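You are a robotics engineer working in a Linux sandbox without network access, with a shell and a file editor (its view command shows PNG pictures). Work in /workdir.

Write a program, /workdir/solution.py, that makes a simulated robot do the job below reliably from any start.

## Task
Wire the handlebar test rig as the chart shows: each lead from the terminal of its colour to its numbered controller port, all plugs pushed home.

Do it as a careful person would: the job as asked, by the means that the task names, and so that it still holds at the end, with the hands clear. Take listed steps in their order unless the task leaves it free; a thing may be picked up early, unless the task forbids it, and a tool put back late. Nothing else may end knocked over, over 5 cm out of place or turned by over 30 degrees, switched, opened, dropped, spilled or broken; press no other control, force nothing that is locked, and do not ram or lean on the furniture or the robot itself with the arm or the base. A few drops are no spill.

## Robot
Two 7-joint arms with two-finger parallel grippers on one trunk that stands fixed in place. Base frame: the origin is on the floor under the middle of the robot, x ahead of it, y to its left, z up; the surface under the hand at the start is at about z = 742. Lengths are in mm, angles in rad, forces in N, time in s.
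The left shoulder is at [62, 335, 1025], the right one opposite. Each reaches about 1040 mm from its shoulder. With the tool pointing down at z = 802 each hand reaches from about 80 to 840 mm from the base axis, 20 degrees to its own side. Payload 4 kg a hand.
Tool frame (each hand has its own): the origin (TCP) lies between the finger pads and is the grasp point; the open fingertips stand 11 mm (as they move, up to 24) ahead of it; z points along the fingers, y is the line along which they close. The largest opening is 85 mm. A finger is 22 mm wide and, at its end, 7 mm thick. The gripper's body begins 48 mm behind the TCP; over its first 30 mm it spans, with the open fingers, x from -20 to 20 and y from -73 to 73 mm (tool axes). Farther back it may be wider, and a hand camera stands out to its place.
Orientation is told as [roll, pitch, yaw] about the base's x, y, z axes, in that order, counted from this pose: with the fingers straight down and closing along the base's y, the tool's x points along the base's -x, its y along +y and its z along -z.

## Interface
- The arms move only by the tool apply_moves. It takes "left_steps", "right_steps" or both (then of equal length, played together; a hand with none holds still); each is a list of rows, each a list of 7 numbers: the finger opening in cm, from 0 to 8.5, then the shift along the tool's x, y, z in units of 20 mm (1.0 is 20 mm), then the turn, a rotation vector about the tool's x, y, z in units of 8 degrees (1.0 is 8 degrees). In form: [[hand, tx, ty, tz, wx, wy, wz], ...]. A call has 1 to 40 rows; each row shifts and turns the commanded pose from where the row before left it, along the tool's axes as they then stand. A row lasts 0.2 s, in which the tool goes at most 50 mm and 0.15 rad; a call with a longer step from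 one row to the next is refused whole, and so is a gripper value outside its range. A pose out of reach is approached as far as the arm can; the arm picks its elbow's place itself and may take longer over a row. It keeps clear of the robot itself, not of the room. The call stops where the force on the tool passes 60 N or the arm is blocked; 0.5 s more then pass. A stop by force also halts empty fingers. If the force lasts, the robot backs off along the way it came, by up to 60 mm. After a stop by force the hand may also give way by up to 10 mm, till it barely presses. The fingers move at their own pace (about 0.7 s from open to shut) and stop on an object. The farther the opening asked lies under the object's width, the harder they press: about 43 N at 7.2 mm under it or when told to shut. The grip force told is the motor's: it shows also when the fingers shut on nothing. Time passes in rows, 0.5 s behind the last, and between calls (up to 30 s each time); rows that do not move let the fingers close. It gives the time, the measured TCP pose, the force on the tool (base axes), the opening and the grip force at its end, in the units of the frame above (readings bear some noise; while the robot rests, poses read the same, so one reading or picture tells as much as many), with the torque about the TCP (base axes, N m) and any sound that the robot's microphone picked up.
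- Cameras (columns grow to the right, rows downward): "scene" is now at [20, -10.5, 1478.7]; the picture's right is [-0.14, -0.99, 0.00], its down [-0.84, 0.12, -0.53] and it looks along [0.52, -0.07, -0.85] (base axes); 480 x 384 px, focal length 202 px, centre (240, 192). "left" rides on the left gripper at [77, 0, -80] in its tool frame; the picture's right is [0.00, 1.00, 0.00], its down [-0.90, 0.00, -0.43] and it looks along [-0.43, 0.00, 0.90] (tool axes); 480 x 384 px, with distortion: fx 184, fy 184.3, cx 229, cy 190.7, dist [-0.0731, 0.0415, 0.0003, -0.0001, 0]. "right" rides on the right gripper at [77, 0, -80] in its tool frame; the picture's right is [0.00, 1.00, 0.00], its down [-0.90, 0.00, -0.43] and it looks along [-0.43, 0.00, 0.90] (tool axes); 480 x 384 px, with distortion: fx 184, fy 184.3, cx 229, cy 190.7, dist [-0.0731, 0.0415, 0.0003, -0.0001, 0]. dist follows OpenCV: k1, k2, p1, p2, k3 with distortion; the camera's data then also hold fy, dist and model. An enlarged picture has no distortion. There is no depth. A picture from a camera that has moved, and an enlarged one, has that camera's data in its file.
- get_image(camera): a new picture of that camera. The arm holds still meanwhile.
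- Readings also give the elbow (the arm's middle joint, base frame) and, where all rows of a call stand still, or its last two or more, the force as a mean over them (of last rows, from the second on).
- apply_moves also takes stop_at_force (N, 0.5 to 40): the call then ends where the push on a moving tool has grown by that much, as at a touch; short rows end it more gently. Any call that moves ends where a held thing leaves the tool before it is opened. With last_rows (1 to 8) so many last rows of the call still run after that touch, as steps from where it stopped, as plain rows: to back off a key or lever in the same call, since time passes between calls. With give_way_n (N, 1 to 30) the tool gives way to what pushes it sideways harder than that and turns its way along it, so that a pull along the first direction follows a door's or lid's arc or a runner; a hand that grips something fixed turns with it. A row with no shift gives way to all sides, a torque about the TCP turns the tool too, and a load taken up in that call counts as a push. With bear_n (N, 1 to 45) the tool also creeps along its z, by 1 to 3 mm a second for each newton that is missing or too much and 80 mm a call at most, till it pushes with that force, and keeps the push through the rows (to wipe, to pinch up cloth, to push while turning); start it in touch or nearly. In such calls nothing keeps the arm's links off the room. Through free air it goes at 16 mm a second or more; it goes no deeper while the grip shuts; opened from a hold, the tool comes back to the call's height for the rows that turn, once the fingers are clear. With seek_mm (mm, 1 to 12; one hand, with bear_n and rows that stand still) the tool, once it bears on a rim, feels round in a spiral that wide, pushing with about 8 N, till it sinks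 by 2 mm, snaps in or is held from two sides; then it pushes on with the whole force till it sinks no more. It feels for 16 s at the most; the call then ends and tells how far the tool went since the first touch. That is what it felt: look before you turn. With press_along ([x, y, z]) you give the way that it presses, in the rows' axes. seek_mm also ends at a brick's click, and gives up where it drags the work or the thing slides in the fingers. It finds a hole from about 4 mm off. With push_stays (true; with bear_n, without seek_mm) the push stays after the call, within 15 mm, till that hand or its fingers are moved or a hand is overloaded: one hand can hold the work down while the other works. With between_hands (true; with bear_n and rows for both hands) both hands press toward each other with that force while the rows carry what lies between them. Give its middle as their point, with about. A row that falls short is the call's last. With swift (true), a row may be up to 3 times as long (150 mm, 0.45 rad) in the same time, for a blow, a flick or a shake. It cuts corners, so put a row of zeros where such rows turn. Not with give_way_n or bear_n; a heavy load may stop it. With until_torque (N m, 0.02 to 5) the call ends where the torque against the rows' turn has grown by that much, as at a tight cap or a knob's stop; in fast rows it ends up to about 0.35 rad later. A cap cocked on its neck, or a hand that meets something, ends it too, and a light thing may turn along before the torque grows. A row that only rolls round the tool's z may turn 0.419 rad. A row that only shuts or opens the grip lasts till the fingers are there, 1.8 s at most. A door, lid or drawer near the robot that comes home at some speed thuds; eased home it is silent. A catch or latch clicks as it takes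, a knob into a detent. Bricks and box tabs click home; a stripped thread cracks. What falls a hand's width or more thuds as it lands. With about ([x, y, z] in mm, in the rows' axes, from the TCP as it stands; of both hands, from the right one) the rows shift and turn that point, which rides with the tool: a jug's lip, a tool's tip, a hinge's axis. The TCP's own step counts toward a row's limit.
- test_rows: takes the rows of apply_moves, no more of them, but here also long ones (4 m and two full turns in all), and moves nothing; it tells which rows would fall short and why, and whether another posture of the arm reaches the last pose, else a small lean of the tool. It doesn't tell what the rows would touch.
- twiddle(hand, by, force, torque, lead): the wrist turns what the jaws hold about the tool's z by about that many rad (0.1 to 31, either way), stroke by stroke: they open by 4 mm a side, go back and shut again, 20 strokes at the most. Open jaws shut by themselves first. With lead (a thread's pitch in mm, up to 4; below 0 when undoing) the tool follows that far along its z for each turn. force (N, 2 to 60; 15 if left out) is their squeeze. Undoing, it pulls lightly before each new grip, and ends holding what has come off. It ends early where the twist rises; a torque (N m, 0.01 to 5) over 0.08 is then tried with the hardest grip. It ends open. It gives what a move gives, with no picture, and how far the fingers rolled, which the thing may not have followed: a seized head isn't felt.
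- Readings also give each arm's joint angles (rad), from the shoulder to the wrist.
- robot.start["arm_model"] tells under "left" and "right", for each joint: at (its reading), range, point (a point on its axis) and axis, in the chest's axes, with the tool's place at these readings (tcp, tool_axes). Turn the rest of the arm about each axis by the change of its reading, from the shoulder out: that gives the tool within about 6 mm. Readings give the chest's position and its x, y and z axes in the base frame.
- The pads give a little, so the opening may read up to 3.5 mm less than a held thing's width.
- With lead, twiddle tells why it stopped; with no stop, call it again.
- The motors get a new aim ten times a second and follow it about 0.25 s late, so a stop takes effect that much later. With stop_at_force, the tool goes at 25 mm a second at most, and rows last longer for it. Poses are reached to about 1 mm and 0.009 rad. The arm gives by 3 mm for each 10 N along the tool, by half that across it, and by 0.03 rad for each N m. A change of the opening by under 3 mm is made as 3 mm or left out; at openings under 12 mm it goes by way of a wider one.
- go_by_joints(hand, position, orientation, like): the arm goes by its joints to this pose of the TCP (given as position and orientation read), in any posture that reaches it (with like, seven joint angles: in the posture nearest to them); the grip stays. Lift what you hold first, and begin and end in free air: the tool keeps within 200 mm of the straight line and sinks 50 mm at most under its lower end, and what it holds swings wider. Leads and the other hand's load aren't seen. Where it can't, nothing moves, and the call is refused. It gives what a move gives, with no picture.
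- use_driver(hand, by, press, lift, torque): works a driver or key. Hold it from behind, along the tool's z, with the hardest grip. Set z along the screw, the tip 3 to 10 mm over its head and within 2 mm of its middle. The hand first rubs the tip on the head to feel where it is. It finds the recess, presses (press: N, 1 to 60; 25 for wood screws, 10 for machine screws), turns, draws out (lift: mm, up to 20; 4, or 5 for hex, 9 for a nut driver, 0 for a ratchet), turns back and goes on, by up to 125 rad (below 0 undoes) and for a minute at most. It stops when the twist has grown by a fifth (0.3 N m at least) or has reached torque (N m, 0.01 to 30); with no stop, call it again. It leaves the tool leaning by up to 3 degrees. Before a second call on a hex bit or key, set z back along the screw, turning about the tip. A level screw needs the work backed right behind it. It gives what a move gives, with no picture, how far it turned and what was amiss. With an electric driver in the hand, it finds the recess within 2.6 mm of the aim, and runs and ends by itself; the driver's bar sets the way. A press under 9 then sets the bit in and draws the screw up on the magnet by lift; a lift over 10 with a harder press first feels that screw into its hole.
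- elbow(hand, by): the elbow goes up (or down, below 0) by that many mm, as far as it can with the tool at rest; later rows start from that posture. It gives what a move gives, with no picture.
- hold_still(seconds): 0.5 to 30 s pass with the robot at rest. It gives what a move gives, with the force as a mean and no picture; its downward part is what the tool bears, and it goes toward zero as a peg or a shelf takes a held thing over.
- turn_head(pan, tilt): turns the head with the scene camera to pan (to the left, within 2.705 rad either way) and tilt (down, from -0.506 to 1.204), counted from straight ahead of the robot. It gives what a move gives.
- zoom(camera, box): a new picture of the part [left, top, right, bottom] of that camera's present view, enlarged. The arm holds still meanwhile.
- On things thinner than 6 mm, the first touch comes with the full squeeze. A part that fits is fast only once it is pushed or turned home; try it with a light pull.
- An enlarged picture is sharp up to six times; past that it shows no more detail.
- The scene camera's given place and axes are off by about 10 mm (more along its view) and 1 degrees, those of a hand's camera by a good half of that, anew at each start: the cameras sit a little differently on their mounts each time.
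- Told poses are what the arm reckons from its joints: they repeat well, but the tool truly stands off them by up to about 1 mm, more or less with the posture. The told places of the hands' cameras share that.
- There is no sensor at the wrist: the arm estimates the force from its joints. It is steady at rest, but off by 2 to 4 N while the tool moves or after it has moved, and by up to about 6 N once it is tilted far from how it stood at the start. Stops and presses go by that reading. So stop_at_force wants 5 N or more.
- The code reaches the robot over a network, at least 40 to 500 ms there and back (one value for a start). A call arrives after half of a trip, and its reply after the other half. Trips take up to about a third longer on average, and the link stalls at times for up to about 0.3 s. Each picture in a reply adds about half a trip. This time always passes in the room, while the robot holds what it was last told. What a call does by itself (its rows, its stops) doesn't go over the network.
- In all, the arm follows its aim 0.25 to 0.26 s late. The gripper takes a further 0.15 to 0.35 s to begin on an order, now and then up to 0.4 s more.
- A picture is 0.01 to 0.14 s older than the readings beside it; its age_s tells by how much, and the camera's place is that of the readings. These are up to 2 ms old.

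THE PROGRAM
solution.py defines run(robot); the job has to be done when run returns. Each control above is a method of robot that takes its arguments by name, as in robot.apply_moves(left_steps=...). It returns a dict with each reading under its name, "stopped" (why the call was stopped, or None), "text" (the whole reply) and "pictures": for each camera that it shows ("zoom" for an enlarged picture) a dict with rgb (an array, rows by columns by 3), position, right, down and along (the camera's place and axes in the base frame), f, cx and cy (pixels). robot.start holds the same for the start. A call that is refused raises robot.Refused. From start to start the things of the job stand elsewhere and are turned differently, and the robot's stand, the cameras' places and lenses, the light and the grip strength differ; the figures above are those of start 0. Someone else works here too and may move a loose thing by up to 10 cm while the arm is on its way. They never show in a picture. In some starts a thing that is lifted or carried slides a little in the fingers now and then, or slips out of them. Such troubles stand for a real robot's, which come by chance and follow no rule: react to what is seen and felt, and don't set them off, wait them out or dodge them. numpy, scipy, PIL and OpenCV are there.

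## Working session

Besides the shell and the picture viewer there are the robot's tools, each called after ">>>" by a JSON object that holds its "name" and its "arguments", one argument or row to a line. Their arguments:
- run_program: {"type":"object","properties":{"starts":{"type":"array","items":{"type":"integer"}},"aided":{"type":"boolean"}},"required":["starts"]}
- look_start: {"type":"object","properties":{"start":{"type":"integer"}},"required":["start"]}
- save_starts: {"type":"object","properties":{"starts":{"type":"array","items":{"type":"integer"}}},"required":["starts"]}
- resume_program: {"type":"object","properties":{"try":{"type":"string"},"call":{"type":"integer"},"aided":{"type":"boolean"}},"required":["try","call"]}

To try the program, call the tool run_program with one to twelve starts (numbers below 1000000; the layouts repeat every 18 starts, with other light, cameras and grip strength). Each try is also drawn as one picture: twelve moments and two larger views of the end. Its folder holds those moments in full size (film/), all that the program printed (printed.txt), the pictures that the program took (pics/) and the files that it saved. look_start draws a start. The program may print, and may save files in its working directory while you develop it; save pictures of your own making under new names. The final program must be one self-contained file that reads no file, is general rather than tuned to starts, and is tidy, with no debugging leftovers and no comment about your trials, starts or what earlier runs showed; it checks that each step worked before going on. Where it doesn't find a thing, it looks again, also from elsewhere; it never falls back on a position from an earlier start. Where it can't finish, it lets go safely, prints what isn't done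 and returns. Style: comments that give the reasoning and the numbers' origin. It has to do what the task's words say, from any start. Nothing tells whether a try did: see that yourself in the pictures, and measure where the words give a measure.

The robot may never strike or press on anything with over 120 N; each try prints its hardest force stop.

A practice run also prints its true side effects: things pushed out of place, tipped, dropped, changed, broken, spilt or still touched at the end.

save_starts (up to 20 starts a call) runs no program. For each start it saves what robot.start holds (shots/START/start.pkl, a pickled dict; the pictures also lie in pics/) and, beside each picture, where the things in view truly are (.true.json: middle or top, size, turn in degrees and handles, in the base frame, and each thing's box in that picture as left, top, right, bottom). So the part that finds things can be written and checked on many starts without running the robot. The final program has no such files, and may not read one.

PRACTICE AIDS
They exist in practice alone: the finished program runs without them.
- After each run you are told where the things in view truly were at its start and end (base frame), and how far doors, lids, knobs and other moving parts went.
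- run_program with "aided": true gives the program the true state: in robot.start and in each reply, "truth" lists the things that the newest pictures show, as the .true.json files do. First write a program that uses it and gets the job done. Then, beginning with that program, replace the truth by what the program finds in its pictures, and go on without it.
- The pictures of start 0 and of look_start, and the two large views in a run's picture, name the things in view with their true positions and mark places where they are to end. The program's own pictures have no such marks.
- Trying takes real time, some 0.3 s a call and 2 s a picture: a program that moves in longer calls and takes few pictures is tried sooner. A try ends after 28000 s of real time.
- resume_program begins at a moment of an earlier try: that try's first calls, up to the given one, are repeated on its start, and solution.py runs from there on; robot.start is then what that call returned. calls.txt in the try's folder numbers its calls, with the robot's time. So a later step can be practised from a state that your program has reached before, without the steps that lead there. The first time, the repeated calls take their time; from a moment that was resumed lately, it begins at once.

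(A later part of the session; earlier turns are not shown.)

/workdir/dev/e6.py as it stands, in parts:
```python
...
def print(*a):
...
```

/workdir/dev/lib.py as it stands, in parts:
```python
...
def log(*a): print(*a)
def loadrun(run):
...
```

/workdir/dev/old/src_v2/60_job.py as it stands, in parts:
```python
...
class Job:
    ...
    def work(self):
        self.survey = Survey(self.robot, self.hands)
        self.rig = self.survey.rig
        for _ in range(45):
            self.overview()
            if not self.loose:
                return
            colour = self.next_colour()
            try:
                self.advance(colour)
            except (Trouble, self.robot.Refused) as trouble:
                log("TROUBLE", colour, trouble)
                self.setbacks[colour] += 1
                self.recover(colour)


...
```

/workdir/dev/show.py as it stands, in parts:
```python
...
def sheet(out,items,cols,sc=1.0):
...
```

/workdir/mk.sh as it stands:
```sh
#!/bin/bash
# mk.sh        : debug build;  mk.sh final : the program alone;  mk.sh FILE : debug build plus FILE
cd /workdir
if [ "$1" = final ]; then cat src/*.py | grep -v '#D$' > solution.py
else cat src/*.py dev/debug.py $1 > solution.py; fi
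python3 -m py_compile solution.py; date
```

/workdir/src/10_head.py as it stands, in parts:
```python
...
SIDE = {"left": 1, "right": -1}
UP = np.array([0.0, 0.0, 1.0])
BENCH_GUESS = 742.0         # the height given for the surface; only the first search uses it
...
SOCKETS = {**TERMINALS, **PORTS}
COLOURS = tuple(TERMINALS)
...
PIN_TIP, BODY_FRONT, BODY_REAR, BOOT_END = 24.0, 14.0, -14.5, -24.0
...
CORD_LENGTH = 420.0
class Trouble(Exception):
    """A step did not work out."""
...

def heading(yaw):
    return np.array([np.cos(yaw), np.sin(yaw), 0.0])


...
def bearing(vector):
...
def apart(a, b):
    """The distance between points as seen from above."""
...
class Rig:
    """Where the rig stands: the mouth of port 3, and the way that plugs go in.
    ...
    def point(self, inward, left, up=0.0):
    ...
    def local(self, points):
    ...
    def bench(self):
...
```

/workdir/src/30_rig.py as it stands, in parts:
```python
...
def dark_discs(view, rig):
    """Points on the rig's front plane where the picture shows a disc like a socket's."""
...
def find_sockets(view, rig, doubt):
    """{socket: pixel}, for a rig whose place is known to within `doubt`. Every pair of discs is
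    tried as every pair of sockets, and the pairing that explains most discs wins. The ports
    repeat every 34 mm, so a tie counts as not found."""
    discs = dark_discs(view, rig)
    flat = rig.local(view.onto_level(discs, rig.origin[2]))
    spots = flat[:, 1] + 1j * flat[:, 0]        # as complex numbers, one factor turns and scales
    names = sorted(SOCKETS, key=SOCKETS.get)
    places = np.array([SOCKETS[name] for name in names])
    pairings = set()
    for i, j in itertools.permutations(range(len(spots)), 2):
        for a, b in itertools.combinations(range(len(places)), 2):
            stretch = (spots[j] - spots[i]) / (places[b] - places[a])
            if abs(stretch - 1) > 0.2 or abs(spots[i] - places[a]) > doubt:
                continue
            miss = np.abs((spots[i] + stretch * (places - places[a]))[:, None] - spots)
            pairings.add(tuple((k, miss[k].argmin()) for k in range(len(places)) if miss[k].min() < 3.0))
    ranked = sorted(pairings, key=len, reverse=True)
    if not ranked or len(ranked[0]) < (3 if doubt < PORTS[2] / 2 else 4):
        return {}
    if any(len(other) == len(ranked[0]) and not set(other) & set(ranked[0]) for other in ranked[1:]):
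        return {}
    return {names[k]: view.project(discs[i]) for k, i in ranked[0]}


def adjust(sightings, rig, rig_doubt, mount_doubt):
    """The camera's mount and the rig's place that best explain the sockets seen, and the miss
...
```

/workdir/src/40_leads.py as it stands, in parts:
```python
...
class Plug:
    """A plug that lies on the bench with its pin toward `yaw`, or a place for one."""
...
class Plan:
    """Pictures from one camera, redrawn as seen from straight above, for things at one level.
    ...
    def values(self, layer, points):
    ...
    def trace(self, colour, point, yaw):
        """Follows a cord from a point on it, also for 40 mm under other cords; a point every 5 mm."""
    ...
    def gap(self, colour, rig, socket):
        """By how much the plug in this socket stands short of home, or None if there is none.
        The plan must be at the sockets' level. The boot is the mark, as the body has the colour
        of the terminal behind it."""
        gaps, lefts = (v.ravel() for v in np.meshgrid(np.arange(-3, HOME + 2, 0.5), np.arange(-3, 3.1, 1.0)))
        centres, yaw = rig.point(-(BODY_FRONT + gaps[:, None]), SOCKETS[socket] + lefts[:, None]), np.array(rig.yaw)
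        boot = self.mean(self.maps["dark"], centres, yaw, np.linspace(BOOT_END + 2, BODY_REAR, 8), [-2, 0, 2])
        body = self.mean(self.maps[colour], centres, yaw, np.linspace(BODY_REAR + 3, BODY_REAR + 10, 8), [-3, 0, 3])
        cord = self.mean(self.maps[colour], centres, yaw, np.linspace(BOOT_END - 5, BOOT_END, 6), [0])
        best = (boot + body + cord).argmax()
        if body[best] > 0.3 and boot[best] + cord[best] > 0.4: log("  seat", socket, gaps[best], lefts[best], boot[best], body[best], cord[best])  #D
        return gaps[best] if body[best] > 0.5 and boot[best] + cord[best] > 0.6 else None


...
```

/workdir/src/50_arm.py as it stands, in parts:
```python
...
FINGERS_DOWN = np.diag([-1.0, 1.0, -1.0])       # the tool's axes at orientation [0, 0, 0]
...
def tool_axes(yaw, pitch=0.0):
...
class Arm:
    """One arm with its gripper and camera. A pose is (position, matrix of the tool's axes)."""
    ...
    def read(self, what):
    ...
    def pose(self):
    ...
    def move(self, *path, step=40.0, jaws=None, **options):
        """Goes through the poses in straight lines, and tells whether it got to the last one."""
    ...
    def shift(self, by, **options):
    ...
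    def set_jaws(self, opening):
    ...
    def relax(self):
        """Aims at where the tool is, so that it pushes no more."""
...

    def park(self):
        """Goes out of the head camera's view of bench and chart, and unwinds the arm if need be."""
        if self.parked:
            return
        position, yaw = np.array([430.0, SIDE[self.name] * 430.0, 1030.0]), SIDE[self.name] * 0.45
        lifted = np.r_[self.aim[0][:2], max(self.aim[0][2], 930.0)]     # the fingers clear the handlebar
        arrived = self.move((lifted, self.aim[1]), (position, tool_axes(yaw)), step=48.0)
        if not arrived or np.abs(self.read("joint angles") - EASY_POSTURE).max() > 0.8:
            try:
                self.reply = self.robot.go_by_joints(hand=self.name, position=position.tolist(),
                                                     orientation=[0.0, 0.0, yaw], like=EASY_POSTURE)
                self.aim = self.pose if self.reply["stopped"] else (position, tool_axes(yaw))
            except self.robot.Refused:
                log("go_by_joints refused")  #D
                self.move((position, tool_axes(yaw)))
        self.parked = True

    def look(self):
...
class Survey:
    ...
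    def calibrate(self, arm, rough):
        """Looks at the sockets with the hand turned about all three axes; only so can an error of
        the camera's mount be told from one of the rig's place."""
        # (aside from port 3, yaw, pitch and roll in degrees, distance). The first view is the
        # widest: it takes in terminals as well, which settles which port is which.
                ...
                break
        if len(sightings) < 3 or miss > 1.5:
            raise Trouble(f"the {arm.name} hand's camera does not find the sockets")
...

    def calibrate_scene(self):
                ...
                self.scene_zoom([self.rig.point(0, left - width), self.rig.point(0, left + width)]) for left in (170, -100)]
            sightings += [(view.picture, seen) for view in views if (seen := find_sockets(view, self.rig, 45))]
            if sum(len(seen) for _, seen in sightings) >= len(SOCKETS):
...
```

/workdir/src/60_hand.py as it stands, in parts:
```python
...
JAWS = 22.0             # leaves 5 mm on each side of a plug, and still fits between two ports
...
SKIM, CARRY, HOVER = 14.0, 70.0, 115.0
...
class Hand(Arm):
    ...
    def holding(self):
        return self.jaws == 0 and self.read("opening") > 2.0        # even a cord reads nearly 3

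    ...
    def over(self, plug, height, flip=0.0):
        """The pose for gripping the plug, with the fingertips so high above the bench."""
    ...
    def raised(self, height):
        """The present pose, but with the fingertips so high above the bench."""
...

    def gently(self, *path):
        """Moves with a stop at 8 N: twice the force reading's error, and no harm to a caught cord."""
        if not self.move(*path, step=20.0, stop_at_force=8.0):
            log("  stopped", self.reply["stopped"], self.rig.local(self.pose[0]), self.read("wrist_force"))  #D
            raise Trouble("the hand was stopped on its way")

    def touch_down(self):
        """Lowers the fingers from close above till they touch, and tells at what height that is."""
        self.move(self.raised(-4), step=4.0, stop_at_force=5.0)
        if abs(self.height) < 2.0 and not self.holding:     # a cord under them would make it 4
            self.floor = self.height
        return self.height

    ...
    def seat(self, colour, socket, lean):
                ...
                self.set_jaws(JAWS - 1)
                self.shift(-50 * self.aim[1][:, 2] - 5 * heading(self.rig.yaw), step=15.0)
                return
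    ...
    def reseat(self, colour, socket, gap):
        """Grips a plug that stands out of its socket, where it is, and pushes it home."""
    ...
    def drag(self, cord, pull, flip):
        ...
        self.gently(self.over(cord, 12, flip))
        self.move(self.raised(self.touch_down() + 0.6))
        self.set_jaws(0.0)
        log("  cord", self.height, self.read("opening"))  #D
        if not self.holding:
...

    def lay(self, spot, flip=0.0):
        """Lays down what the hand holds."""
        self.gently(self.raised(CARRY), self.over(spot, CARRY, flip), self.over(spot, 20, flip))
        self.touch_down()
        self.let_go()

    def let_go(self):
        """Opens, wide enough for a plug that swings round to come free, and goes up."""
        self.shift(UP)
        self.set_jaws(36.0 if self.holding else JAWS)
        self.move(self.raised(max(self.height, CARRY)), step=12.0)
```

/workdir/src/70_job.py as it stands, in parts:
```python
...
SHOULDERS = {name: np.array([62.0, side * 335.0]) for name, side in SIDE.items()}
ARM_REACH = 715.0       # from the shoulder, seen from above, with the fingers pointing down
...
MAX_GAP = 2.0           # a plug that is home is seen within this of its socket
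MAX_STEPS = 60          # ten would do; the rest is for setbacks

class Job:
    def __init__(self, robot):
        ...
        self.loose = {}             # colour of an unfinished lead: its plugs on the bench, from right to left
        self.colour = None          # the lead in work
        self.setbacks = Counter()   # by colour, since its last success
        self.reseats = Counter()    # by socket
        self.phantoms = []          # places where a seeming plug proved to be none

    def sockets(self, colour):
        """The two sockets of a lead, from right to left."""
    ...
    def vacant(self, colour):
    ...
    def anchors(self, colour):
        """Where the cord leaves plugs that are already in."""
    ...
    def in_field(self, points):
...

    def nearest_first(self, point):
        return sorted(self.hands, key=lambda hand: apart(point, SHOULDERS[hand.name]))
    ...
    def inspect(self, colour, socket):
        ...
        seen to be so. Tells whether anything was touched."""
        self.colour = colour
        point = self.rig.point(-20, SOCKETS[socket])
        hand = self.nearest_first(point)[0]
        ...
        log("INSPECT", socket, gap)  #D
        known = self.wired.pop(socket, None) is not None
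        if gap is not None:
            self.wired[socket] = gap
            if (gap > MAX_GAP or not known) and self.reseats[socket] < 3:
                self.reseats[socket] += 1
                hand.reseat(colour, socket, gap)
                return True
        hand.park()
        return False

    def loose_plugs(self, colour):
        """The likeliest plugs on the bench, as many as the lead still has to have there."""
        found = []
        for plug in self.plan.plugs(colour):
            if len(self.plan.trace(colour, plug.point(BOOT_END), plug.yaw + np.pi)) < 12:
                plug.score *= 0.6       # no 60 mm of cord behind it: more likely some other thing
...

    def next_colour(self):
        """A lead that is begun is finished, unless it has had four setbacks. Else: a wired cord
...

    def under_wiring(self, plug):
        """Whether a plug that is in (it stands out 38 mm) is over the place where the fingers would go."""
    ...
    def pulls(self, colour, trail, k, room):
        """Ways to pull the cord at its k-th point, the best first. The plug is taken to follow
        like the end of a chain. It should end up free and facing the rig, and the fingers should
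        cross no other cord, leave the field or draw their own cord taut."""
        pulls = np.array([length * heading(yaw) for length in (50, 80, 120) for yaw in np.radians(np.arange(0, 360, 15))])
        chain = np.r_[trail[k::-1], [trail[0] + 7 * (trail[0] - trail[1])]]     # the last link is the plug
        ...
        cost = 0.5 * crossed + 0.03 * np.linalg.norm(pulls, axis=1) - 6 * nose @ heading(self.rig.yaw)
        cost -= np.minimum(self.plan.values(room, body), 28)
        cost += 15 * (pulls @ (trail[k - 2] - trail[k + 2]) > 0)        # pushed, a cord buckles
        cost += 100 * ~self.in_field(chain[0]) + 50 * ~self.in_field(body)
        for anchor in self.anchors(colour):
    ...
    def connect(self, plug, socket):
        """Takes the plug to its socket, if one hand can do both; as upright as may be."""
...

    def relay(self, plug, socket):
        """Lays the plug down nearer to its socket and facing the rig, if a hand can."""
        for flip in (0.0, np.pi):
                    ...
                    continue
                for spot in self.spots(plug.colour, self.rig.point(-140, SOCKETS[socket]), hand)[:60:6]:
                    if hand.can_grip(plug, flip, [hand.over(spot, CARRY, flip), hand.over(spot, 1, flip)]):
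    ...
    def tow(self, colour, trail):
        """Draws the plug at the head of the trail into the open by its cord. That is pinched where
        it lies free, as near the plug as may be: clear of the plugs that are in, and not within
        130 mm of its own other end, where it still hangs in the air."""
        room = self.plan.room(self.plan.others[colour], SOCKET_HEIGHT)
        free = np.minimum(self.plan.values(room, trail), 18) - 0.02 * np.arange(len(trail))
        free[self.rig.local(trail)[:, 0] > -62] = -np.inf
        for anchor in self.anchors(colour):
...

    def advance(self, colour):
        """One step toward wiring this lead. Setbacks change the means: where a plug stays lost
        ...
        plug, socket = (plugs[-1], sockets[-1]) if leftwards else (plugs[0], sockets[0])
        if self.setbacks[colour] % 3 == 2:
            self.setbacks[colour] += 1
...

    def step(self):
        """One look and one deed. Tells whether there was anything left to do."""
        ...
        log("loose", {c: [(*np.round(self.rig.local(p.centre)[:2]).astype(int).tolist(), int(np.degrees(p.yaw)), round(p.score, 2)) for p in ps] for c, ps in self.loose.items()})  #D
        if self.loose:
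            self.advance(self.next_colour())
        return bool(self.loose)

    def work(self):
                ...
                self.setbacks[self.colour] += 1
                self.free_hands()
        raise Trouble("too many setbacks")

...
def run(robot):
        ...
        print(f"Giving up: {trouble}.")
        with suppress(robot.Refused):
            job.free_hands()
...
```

View /workdir/v/a.png

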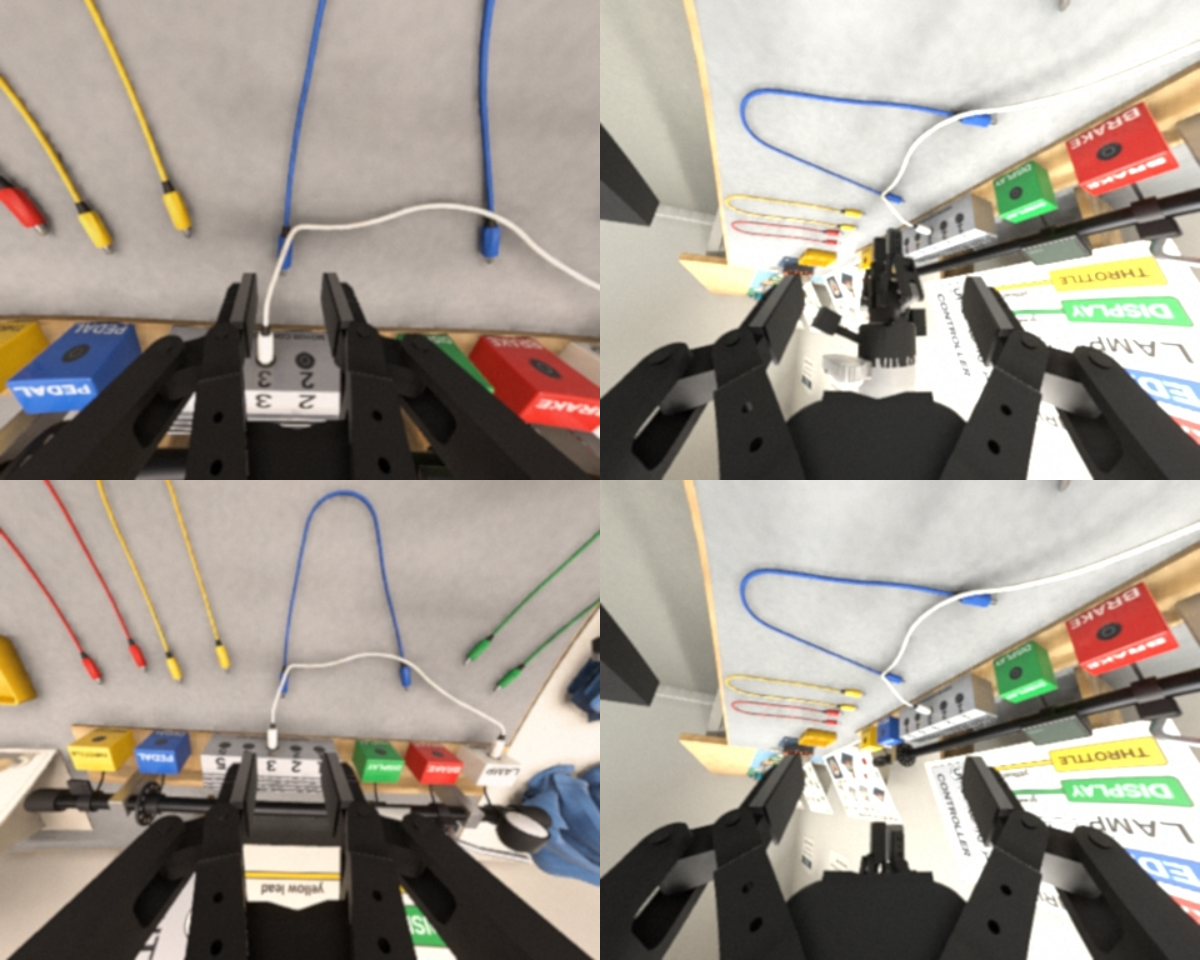

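```bash
cd /workdir && cat > dev/x1.py <<'EOF'

def run(robot):
    h = Arm(robot, 'right')
    print(h.pose[0], h.read('opening'), h.read('wrist_force'), h.read('joint angles'), h.read('elbow'), robot.start['text'][:300])
    a = robot.get_image(camera='scene')['pictures']['scene']['rgb']
    b = robot.get_image(camera='right')['pictures']['right']['rgb']
    c = robot.get_image(camera='left')['pictures']['left']['rgb']
    cv2.imwrite('h0.png', np.hstack([cv2.resize(x, (600, 480)) for x in (a, b, c)])[:, :, ::-1])
EOF
./mk.sh dev/x1.py
```

```text
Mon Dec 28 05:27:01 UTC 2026
```

>>> {"name": "resume_program", "arguments": {
  "try": "015_start118",
  "call": 125
}}

```text
start 118: the program ran to its end; ended at 241 s after 3 calls; force stops 0; side effects: none; picture: runs/018_start118/film.png
truly, at the start (base frame, mm): white rig lead middle [442.0, -17.0, 746.0]; white lead plug middle [573.0, 20.0, 748.0], turned -85.0 degrees; white lead plug middle [568.0, -50.0, 748.0], turned -90.0 degrees; red rig lead middle [411.0, -324.0, 745.0]; red lead plug middle [523.0, -252.0, 748.0], turned -73.0 degrees; red lead plug middle [545.0, -321.0, 748.0], turned -73.0 degrees; green rig lead middle [395.0, 315.0, 744.0]; green lead plug middle [524.0, 282.0, 748.0], turned -120.0 degrees; green lead plug middle [488.0, 220.0, 748.0], turned -120.0 degrees; blue rig lead middle [420.0, 46.0, 745.0]; blue lead plug middle [531.0, 126.0, 748.0], turned -68.0 degrees; blue lead plug middle [549.0, 59.0, 748.0], turned -72.0 degrees; yellow rig lead middle [405.0, -203.0, 745.0]; yellow lead plug middle [519.0, -134.0, 748.0], turned -74.0 degrees; yellow lead plug middle [539.0, -203.0, 748.0], turned -74.0 degrees; folded blue t-shirt middle [406.0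, 514.0, 769.0], turned -89.0 degrees
truly, at the end (base frame, mm): white rig lead middle [540.0, 90.0, 763.0]; white lead plug middle [622.0, 278.0, 784.0], turned -86.0 degrees; white lead plug middle [622.0, -61.0, 783.0], turned -89.0 degrees; red rig lead middle [411.0, -324.0, 745.0]; red lead plug middle [523.0, -252.0, 748.0], turned -73.0 degrees; red lead plug middle [545.0, -321.0, 748.0], turned -73.0 degrees; green rig lead middle [395.0, 315.0, 744.0]; green lead plug middle [524.0, 282.0, 748.0], turned -120.0 degrees; green lead plug middle [488.0, 220.0, 748.0], turned -120.0 degrees; blue rig lead middle [419.0, 16.0, 745.0]; blue lead plug middle [531.0, 126.0, 748.0], turned -67.0 degrees; blue lead plug middle [551.0, -49.0, 748.0], turned -90.0 degrees; yellow rig lead middle [405.0, -203.0, 745.0]; yellow lead plug middle [519.0, -134.0, 748.0], turned -74.0 degrees; yellow lead plug middle [539.0, -203.0, 748.0], turned -74.0 degrees; folded blue t-shirt middle [406.0, 514.0, 769.0], turned -89.0 degrees
[ 440.2 -429.6 1037.2] 35.6 [-0.3  1.3 -0.4] [ 0.65  0.44  1.32  1.64  2.73 -1.42  0.28] [ 214.  -226.1 1402.1] clock: 238.6
left_position: [429.6, 429.9, 1029.0]
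left_orientation: [0.0, 0.003, 0.454]
left_wrist_force: [0.6, 0.2, 0.9]
left_ft_torque: [0.0, 0.02, 0.04]
left_opening: 20.4
left_grip_force: 0.0
left_joint angles: [-1.159, 0.559, -1.408, 1.658, 0.555, 1.414, 2.368]
left_elbow: [137.1, 533.0, 1384.
```

```bash
cd /workdir && cp runs/018*/h0.png v/a.png
```

```text
(no output)
```

View /workdir/v/a.png

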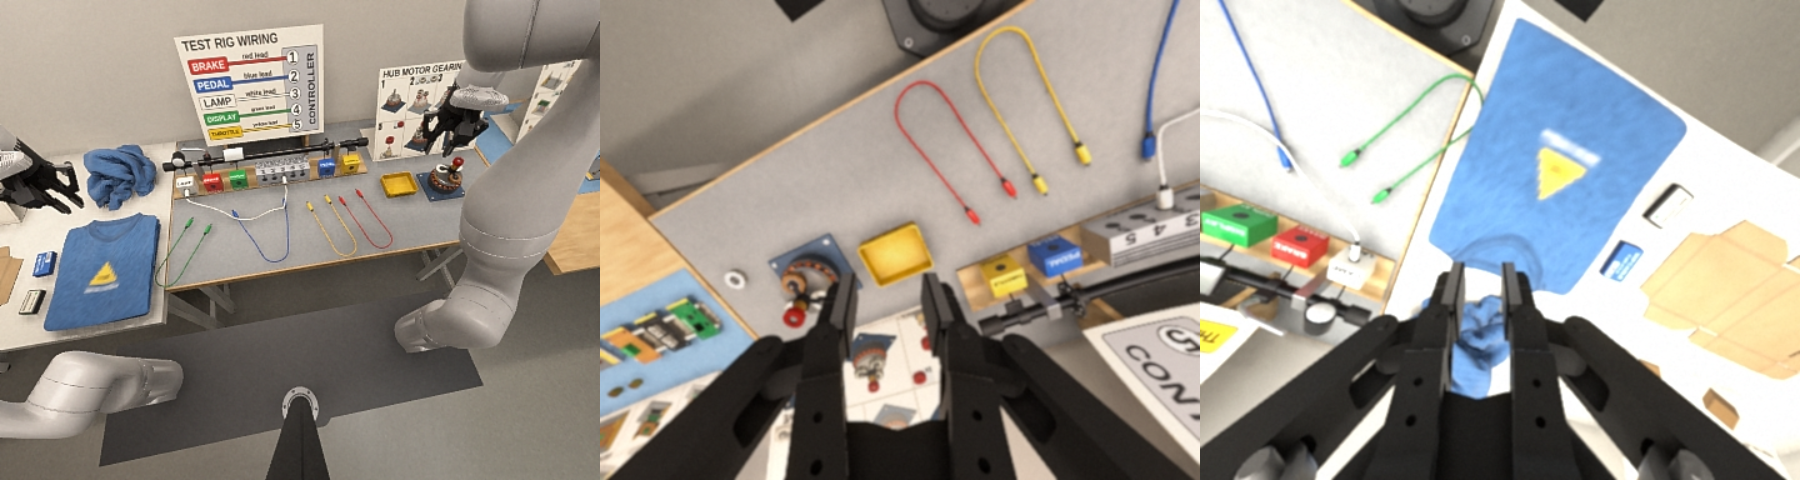

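```bash
cd /workdir && cat > dev/t17.py <<'EOF'
exec(open('dev/lib.py').read())
items=[]
for s,lo,hi in ((118,123,124),(48,104,105),(43,328,329)):
    D=loadrun('runs/015_start%d'%s)
    for r in D['rec']:
        if lo<=r['n']<=hi: items.append(('%d %d %s %s'%(s,r['n'],np.round(r['state']['right_position']),np.round(r['state']['right_wrist_force'])),r['view'].rgb)); print(items[-1][0], r['state']['right_opening'], r['state']['right_orientation'])
sheet('v/a.png',items,3,1.2)
EOF
python3 dev/t17.py
```

```text
118 123 [569. -55. 886.] [  4.  16. -15.] 35.2 [0.316, -0.129, -0.082]
118 124 [569. -55. 886.] [  4.  16. -15.] 35.2 [0.316, -0.129, -0.082]
48 104 [ 606. -149.  888.] [ 11.  13. -16.] 34.3 [0.312, -0.121, -0.232]
48 105 [ 606. -149.  888.] [ 11.  13. -16.] 34.3 [0.312, -0.121, -0.232]
43 328 [ 430. -430. 1030.] [ 0. -1.  0.] 36.0 [0.002, 0.0, -0.449]
43 329 [ 430. -430. 1030.] [ 0. -1.  0.] 36.0 [0.002, 0.0, -0.449]
```

View /workdir/v/a.png

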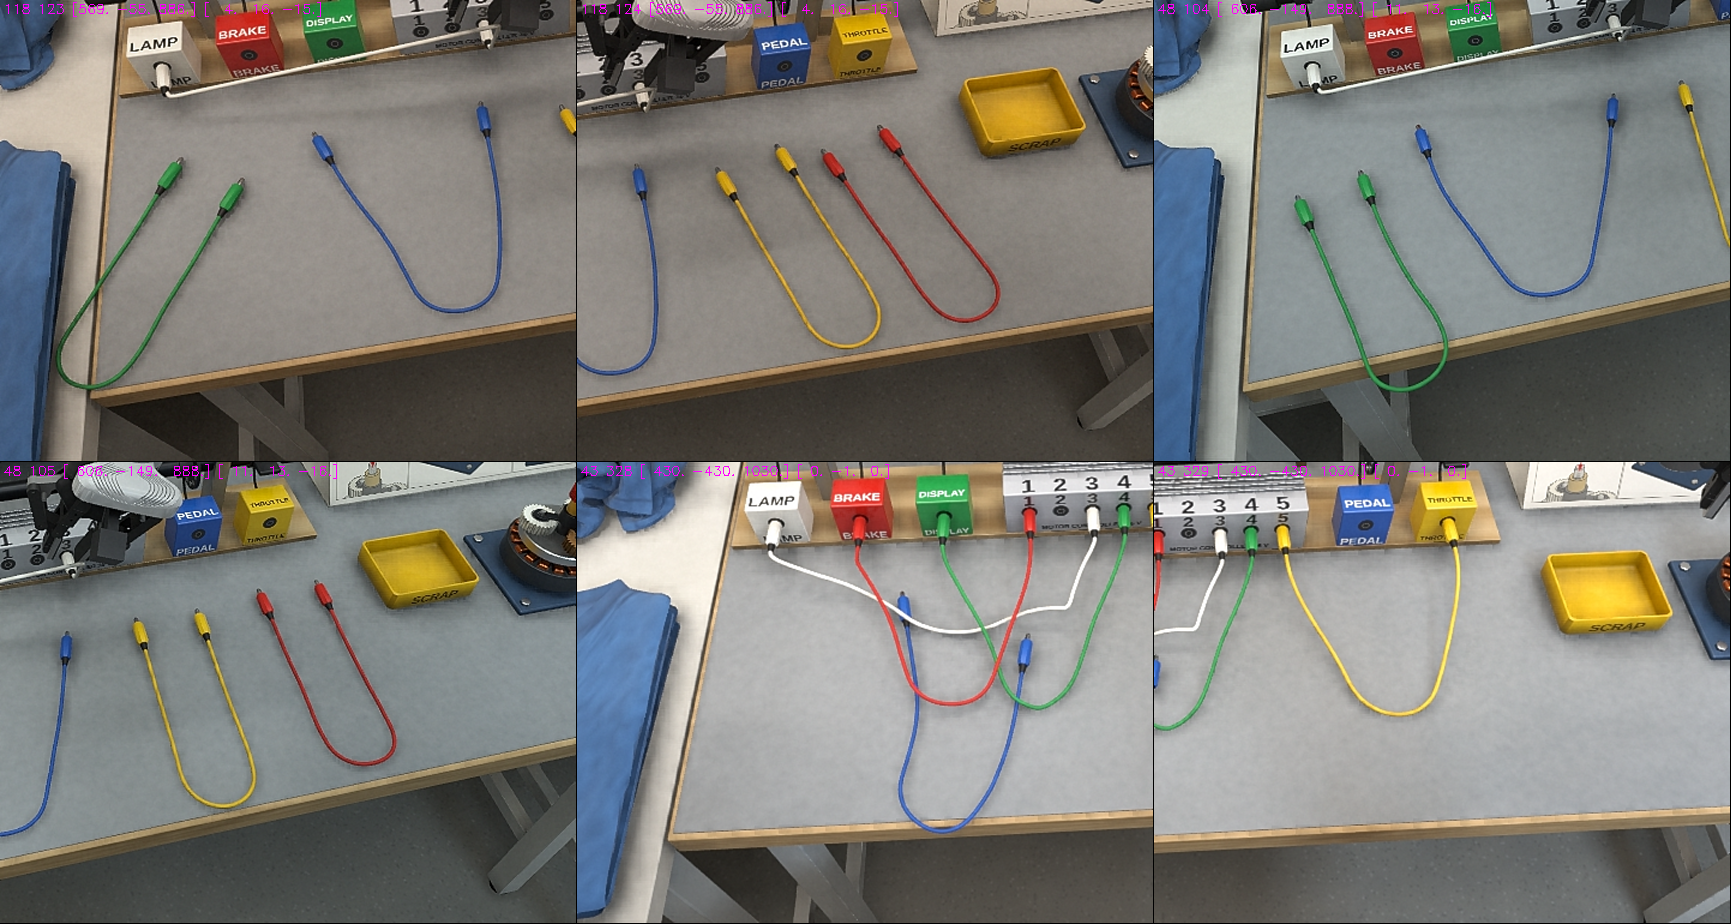

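```bash
cd /workdir && cat > dev/ed.py <<'EOF'
def edit(path, *pairs):
    s = open('/workdir/src/' + path).read()
    for a, b in zip(pairs[::2], pairs[1::2]):
        assert s.count(a) == 1, (path, s.count(a), a[:80])
        s = s.replace(a, b)
    open('/workdir/src/' + path, 'w').write(s)
def between(path, first, last, new):
    """replaces from the start of `first` up to (not including) `last`"""
    s = open('/workdir/src/' + path).read()
    assert s.count(first) == 1, (path, first)
    i = s.index(first); j = len(s) if last is None else s.index(last, i + 1)
    open('/workdir/src/' + path, 'w').write(s[:i] + new + s[j:])
EOF
cat > dev/e1.py <<'EOF'
exec(open('/workdir/dev/ed.py').read())
edit('10_head.py', '''def heading(yaw):''', '''class Snagged(Trouble):
    """Something held the hand back, and it has returned to where that move began."""


def heading(yaw):''')

edit('30_rig.py', '''    discs = dark_discs(view, rig)
    flat =''', '''    # A disc has about its true size in a plane within 30 mm of the true one.
    shifts = [shift for shift in (0, -30, 30, -60, 60) if abs(shift) <= doubt]
    discs = max((dark_discs(view, Rig(rig.point(shift, 0), rig.yaw)) for shift in shifts), key=len)
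    flat =''')

between('50_arm.py', '    def park(self):', '        if not arrived or', '''    def rise(self):
        """Goes up till no cord can hang on the fingers: a wired one reaches 230 mm over the bench.
        One that has caught on them is slackened and then tried harder, from a little farther back.
        At the worst that draws a plug, which is put in again."""
        for force in (10.0, 10.0, 20.0, 40.0):
            position, axes = self.aim
            if position[2] > BENCH_GUESS + 250:
                return
            self.move((np.r_[position[:2], BENCH_GUESS + 260], axes), stop_at_force=force)
            if not self.reply["stopped"]:
                return
            log("  rise stopped", self.pose[0], self.read("wrist_force"))  #D
            self.move((position, axes), (position + [-25.0, 0.0, 5.0], axes), stop_at_force=10.0)
        raise Trouble("a cord holds the hand")

    def park(self):
        """Goes out of the head camera's view of bench and chart, and unwinds the arm if need be."""
        if self.parked:
            return
        self.rise()
        position, yaw = np.array([430.0, SIDE[self.name] * 430.0, 1030.0]), SIDE[self.name] * 0.45
        arrived = self.move((position, tool_axes(yaw)), step=48.0)
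''')

between('50_arm.py', '''        # (aside from port 3, yaw''', '''        if len(sightings) < 3 or miss''', '''        # (aside from port 3, yaw, pitch and roll in degrees, distance). The wide views take in
        # terminals as well, which settles which port is which, and they are clear of the handlebar
        # even if the rig is 100 mm nearer than it seems. The close ones need one of them first.
        wide = [(70, 0, -35, 0, 130), (110, 0, -30, 0, 150), (20, 0, -45, 0, 150)]
        close = [(40, 40, -25, 0, 90), (90, 5, -20, 25, 90), (90, 5, -20, -25, 90), (110, 0, -8, 0, 90), (140, -10, -45, 0, 90)]
        side, sightings, rig, miss = SIDE[arm.name], [], rough, np.inf
        for stations, enough, doubt in ((wide, 1, 90), (close * 2, 6, 16)):
            for aside, yaw, pitch, roll, distance in stations:
                turn = Rotation.from_euler("xyz", [roll, pitch, np.degrees(rig.yaw) + side * yaw], degrees=True)
                axes = turn.as_matrix() @ FINGERS_DOWN
                arm.move((rig.point(0, side * aside) - distance * axes[:, 2], axes), jaws=85.0)
                view = arm.look()
                if seen := find_sockets(view, rig, doubt):
                    sightings.append((view.picture, seen))
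                    arm.mount, rig, miss = adjust(sightings, rough, rig_doubt=50.0, mount_doubt=6.0)
                    log("cal", arm.name, len(seen), arm.mount[:3], rig.origin, np.degrees(rig.yaw), miss)  #D
                if len(sightings) == enough:
                    break
            if not sightings:
                break
''')
edit('50_arm.py', 'find_sockets(view, self.rig, 45))]', 'find_sockets(view, self.rig, 70))]')

edit('60_hand.py', '''> 2.0        # even a cord reads nearly 3''', '''> 1.2        # a cord reads 2 to 3''',
'''            self.shift(-50 * self.aim[1][:, 2] - 5 * heading(self.rig.yaw), step=15.0)''',
'''            self.shift(-50 * self.aim[1][:, 2] - 5 * heading(self.rig.yaw), stop_at_force=10.0)''',
'''        self.move(self.raised(self.touch_down() + 0.6))
        self.set_jaws(0.0)
''', '''        if self.touch_down() > 6:
            raise Trouble("the fingers came down on something")
        self.move(self.raised(self.height + 0.6))
        self.set_jaws(0.0)
''')
between('60_hand.py', '    def gently(self', '    def touch_down', '''    def gently(self, *path):
        """Moves with a stop at 8 N: twice the force reading's error, and no harm to a caught cord.
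        After a stop it goes back the way it came, which slackens and unwinds that cord."""
        passed = [self.aim]
        for pose in path:
            if not self.move(pose, step=20.0, stop_at_force=8.0):
                log("  stopped", self.reply["stopped"], self.rig.local(self.pose[0]), self.read("wrist_force"))  #D
                self.move(*reversed(passed), step=20.0, stop_at_force=15.0)
                raise Snagged("the hand was stopped on its way")
            passed.append(pose)

''')
between('60_hand.py', '    def lay(self', None, '''    def lay(self, spot, flip=0.0):
        """Lays down what the hand holds."""
        self.gently(self.raised(CARRY), self.over(spot, CARRY, flip), self.over(spot, 20, flip))
        self.touch_down()
        self.let_go()

    def let_go(self):
        """Opens, wide enough for a plug that swings round to come free."""
        self.shift(UP)
        self.set_jaws(36.0 if self.holding else JAWS)
''')

J = '70_job.py'
edit(J, '''        self.colour = None          # the lead in work
        self.setbacks = Counter()   # by colour, since its last success
        self.reseats = Counter()    # by socket
''', '''        self.order = []             # the finished leads, then the others as they are to follow
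        self.colour = None          # the lead in work
        self.setbacks = Counter()   # by colour, since its last success
        self.shifts = Counter()     # by colour: how often it was moved to make way
        self.reseats = Counter()    # by socket
        self.stuck = set()          # colours whose plug is to be drawn elsewhere before the next attempt
''',
'''MAX_STEPS = 60          # ten would do; the rest is for setbacks''',
'''MAX_STEPS = 70          # ten plug in, a few make way; the rest is for setbacks
IN_BAY, CLEAR_OF_BAY = -10.0, -30.0     # see Job.cover: a plug is moved from within the one to beyond the other''',
'''    def nearest_first(self, point):''', '''    def cover(self, colours, points):
        """How deep the points lie in the bay of any of these leads; below 0 outside. A lead's bay is
        what its cord can fence off once it is wired: as far out as it reaches, and as wide as its
        sockets are apart, plus 15 mm a side for its bulge."""
        inward, left, _ = np.moveaxis(self.rig.local(points), -1, 0)
        depth = np.full(inward.shape, -np.inf)
        for colour in colours:
            low, high = (SOCKETS[socket] for socket in self.sockets(colour))
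            slack = CORD_LENGTH - sum(np.hypot(inward - BOOT_END + BODY_FRONT, left - end) for end in (low, high))
            depth = np.maximum(depth, np.minimum(slack / 2, np.minimum(left - low, high - left) + 15))
        return depth

    def ahead_of(self, colour):
        return self.order[:self.order.index(colour)] if colour in self.order else []

    def nearest_first(self, point):''')
between(J, '''        known = self.wired.pop(socket, None)''', '''    def loose_plugs''', '''        known = self.wired.pop(socket, None) is not None
        if gap is not None and (gap > MAX_GAP or not known) and self.reseats[socket] < 3:
            self.reseats[socket] += 1
            hand.reseat(colour, socket, gap)
            self.wired[socket] = 0.0
            return True
        if gap is not None and known:
            self.wired[socket] = gap
        hand.park()
        return False

''')
between(J, '    def next_colour(self):', '    def under_wiring', '''    def best_order(self):
        """The unfinished leads in the order that leaves the fewest plugs in the bay of an earlier
        one. But one that is begun comes first, and one that has had four setbacks last."""
        finished = [colour for colour in COLOURS if colour not in self.loose]

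        def cost(order):
            depths = np.array([self.cover(finished + list(order[:k]), plug.centre)
                               for k, colour in enumerate(order) for plug in self.loose[colour]])
            return ([(self.setbacks[colour] // 4, len(self.vacant(colour))) for colour in order],
                    np.sum(1 + depths[depths > IN_BAY] / 200))
        return finished + list(min(itertools.permutations(self.loose), key=cost))

    def spots(self, colour, near, hand):
        """Places to lay a plug, facing the rig, within the reach of the hand and of the cord. Room
        for the fingers (up to 26 mm all round) and being clear of the bays count ten times as much
        as nearness."""
        room = self.plan.room(np.maximum(self.plan.others[colour], self.plan.maps[colour]), 18)
        centres = self.plan.grid[::10, ::10].reshape(-1, 3)
        good = self.in_field(centres) & (apart(centres, SHOULDERS[hand.name]) < ARM_REACH)
        for anchor in self.anchors(colour):
            good &= apart(centres, anchor) < CORD_LENGTH - 70
        centres = centres[good]
        free = np.min([self.plan.values(room, centres + along * heading(self.rig.yaw)) for along in (-20, 0, 20)], axis=0)
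        covered = np.maximum(self.cover(self.ahead_of(colour), centres), CLEAR_OF_BAY)
        cost = apart(centres, near) + 10 * (covered - np.minimum(free, 26))
        return [Plug(colour, centre, self.rig.yaw) for centre in centres[np.argsort(cost)]]

''')
edit(J, '''It should end up free and facing the rig, and the fingers should
        cross no other cord, leave the field or draw their own cord taut."""
        pulls = np.array([length * heading(yaw) for length in (50, 80, 120) for yaw in np.radians(np.arange(0, 360, 15))])''',
'''It should end up free, out of the bays and facing the rig, and
        the fingers should not cross another cord, leave the field or draw their own cord taut."""
        pulls = np.array([length * heading(yaw) for length in (50, 80, 120, 170) for yaw in np.radians(np.arange(0, 360, 15))])''',
'''        cost -= np.minimum(self.plan.values(room, body), 28)
''', '''        cost -= np.minimum(self.plan.values(room, body), 28)
        cost += 0.4 * np.maximum(self.cover(self.ahead_of(colour), body), CLEAR_OF_BAY)
''',
'''    def relay(self, plug, socket):
        """Lays the plug down nearer to its socket and facing the rig, if a hand can."""''',
'''    def relay(self, plug, near):
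        """Lays the plug down at a good place near a point, if a hand can."""''',
'self.spots(plug.colour, self.rig.point(-140, SOCKETS[socket]), hand)', 'self.spots(plug.colour, near, hand)',
'''        free = np.minimum(self.plan.values(room, trail), 18) - 0.02 * np.arange(len(trail))
''', '''        free = np.minimum(self.plan.values(room, trail), 18) - 0.08 * np.arange(len(trail))
        free -= 5 * (self.cover(set(COLOURS) - set(self.loose), trail) > 0)
''',
'''it lies free, as near the plug as may be: clear of the plugs that are in, and not within
        130 mm of its own other end, where it still hangs in the air."""''',
'''it lies free, as near the plug as may be: outside the wired bays, clear of the plugs that
        are in, and not within 130 mm of its own other end, where it still hangs in the air."""''')
between(J, '    def advance(self, colour):', '''        self.colour = colour
        plugs, sockets''', '''    def cord_of(self, plug):
        return self.plan.trace(plug.colour, plug.point(BOOT_END), plug.yaw + np.pi)

    def make_way(self, colour):
        """Before a lead is begun, no loose plug may lie in its bay or in that of a wired one: lifted
        from there, it would wind its cord round the other. Moves one, and tells whether it did."""
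        for other, plugs in self.loose.items():
            for plug in plugs:
                buried = self.cover(self.ahead_of(colour), plug.centre) > IN_BAY
                in_the_way = other != colour and self.cover([colour], plug.centre) > IN_BAY
                if (buried or in_the_way) and len(self.vacant(other)) == 2 and self.shifts[other] < 6:
                    self.colour = other
                    self.shifts[other] += 1
                    if buried or not self.relay(plug, plug.centre):
                        self.tow(other, self.cord_of(plug))
                    return True
        return False

    def advance(self, colour):
        """One step toward wiring this lead. Setbacks change the means: where a plug stays lost the
        other one goes first, and one that has snagged or failed twice is drawn elsewhere."""
''')
between(J, '''        if self.setbacks[colour] % 3 == 2:''', '''    def step(self):''', '''        if colour not in self.stuck and not self.under_wiring(plug):
            try:
                if self.connect(plug, socket) or self.relay(plug, self.rig.point(-140, SOCKETS[socket])):
                    return
            except Missing:
                self.phantoms.append(plug.centre)
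                raise
            except Trouble as trouble:
                if isinstance(trouble, Snagged) or self.setbacks[colour] % 2:
                    self.stuck.add(colour)
                raise
        self.stuck.discard(colour)
        self.tow(colour, self.cord_of(plug))

    def free_hands(self, snagged=False):
        """Lays down what a hand holds: at a free place, or where it is if its cord won't follow."""
        for hand in self.hands:
            if hand.parked or self.plan is None:
                continue
            if hand.holding and hand.height > 10:
                hand.relax()
                inward = hand.rig.local(hand.pose[0])[0]
                hand.shift(min(0.0, -70 - inward) * heading(hand.rig.yaw), step=4.0)    # out from between the sockets
                position, axes = hand.aim
                spots = [] if snagged else self.spots(self.colour, position - 50 * heading(hand.rig.yaw), hand)
                if spots:
                    with suppress(Snagged):
                        hand.lay(Plug(self.colour, spots[0].centre, bearing(-axes[:, 0])))
                        continue
                hand.touch_down()
            hand.let_go()

''')
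edit(J, '''            if len(self.plan.trace(colour, plug.point(BOOT_END), plug.yaw + np.pi)) < 12:''', '''            if len(self.cord_of(plug)) < 12:''',
'''        if self.loose:
            self.advance(self.next_colour())
        return bool(self.loose)''', '''        if not self.loose:
            return False
        self.order = self.best_order()
        log("order", self.order)  #D
        colour = self.order[-len(self.loose)]
        if len(self.vacant(colour)) == 1 or not self.make_way(colour):
            self.advance(colour)
        return True''',
'''                self.free_hands()
        raise''', '''                self.free_hands(isinstance(trouble, Snagged))
        raise''',
'''        with suppress(robot.Refused):''', '''        with suppress(Trouble, robot.Refused):''')
edit('40_leads.py', 'boot[best] + cord[best] > 0.6 else None', 'boot[best] + cord[best] > 0.7 else None')
EOF
python3 dev/e1.py && ./mk.sh && cat > dev/t18.py <<'EOF'
# orders and first spots for the recorded first overviews
exec(open('dev/lib.py').read())
class R:
    Refused=Exception
for run in sys.argv[1:]:
    D=loadrun(run)
    if 'scene' not in D['rig']: continue
    rig=D['rig']['scene']; ov=[r for r in D['rec'] if 'overview' in r['who']][:2]
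    R.start=ov[0]['state']; j=Job(R); j.rig=rig
    class S: chart=D['cal']['chart'][0]
    j.survey=S
    j.plan=Plan([r['view'] for r in ov], rig.point(0,0,-36), rig.yaw, (-400,0),(-480,500),1.0)
    j.loose={c:j.loose_plugs(c) for c in COLOURS}
    t=time.time(); j.order=j.best_order()
    out=[]
    for c in j.order:
        for p in j.loose[c]:
            d=j.cover(j.ahead_of(c),p.centre)
            if d>IN_BAY:
                s=j.spots(c,p.centre,j.nearest_first(p.centre)[0])[0]
                out.append('%s%s->%s'%(c[0],rig.local(p.centre)[:2].astype(int),rig.local(s.centre)[:2].astype(int)))
    print(run[-8:],''.join(c[0] for c in j.order),' '.join(out))
EOF
python3 dev/t18.py runs/015_* runs/012_*
```

```text
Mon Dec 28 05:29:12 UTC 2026
start118 wrgyb g[-149  280]->[-239  270] g[-112  342]->[-119  380] b[-87 120]->[-260  170] b[-104  186]->[-249  229]
_start36 wgryb g[-169  181]->[-210  120] b[-70 157]->[-180  300] b[-73 229]->[-180  300]
_start39 wrgyb g[-118  290]->[-169  320] b[-43 138]->[-260  160] b[-76 202]->[-169  320]
5_start4 ybwgr w[-92  12]->[-70 129] r[ -61 -206]->[ -70 -320]
_start41 ybrgw r[ -47 -219]->[-150 -310] w[-86  -7]->[-260   20] w[-88  63]->[-260   20]
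_start42 wgryb g[-143  249]->[-210  220] g[-122  318]->[-150  360] b[-145  113]->[-250    0] b[-131  179]->[-250  230]
_start43 wgryb g[-153  246]->[-190  280] b[-102  132]->[-260  180] b[-94 203]->[-239  270]
_start45 wrybg b[-88 160]->[-260  189] b[-90 232]->[-179  309] g[-66 264]->[-179  309] g[-57 336]->[-179  309]
_start48 ybwrg w[-98  -8]->[-100  100] r[ -90 -215]->[-180 -320] g[-146  294]->[-180  320]
_start49 ybrgw r[ -66 -241]->[-210 -320] w[-79 -10]->[-279  -10] w[-67  61]->[-279  -10]
2_start1 wgryb g[-153  166]->[-210  190] g[-166  237]->[-189  279] b[-83 174]->[-180  300] b[-97 244]->[-180  300]
_start14 wrybg b[-158   56]->[-180   20] b[-142  126]->[-180   20] g[-110  267]->[-140  370]
_start17 ybwrg w[-88  34]->[-150   90] r[-100 -225]->[-189 -320] g[-121  275]->[-140  369]
2_start8 wgryb y[-58 -56]->[-79 -90] b[-52 170]->[-150  350] b[-48 242]->[-150  350]
```

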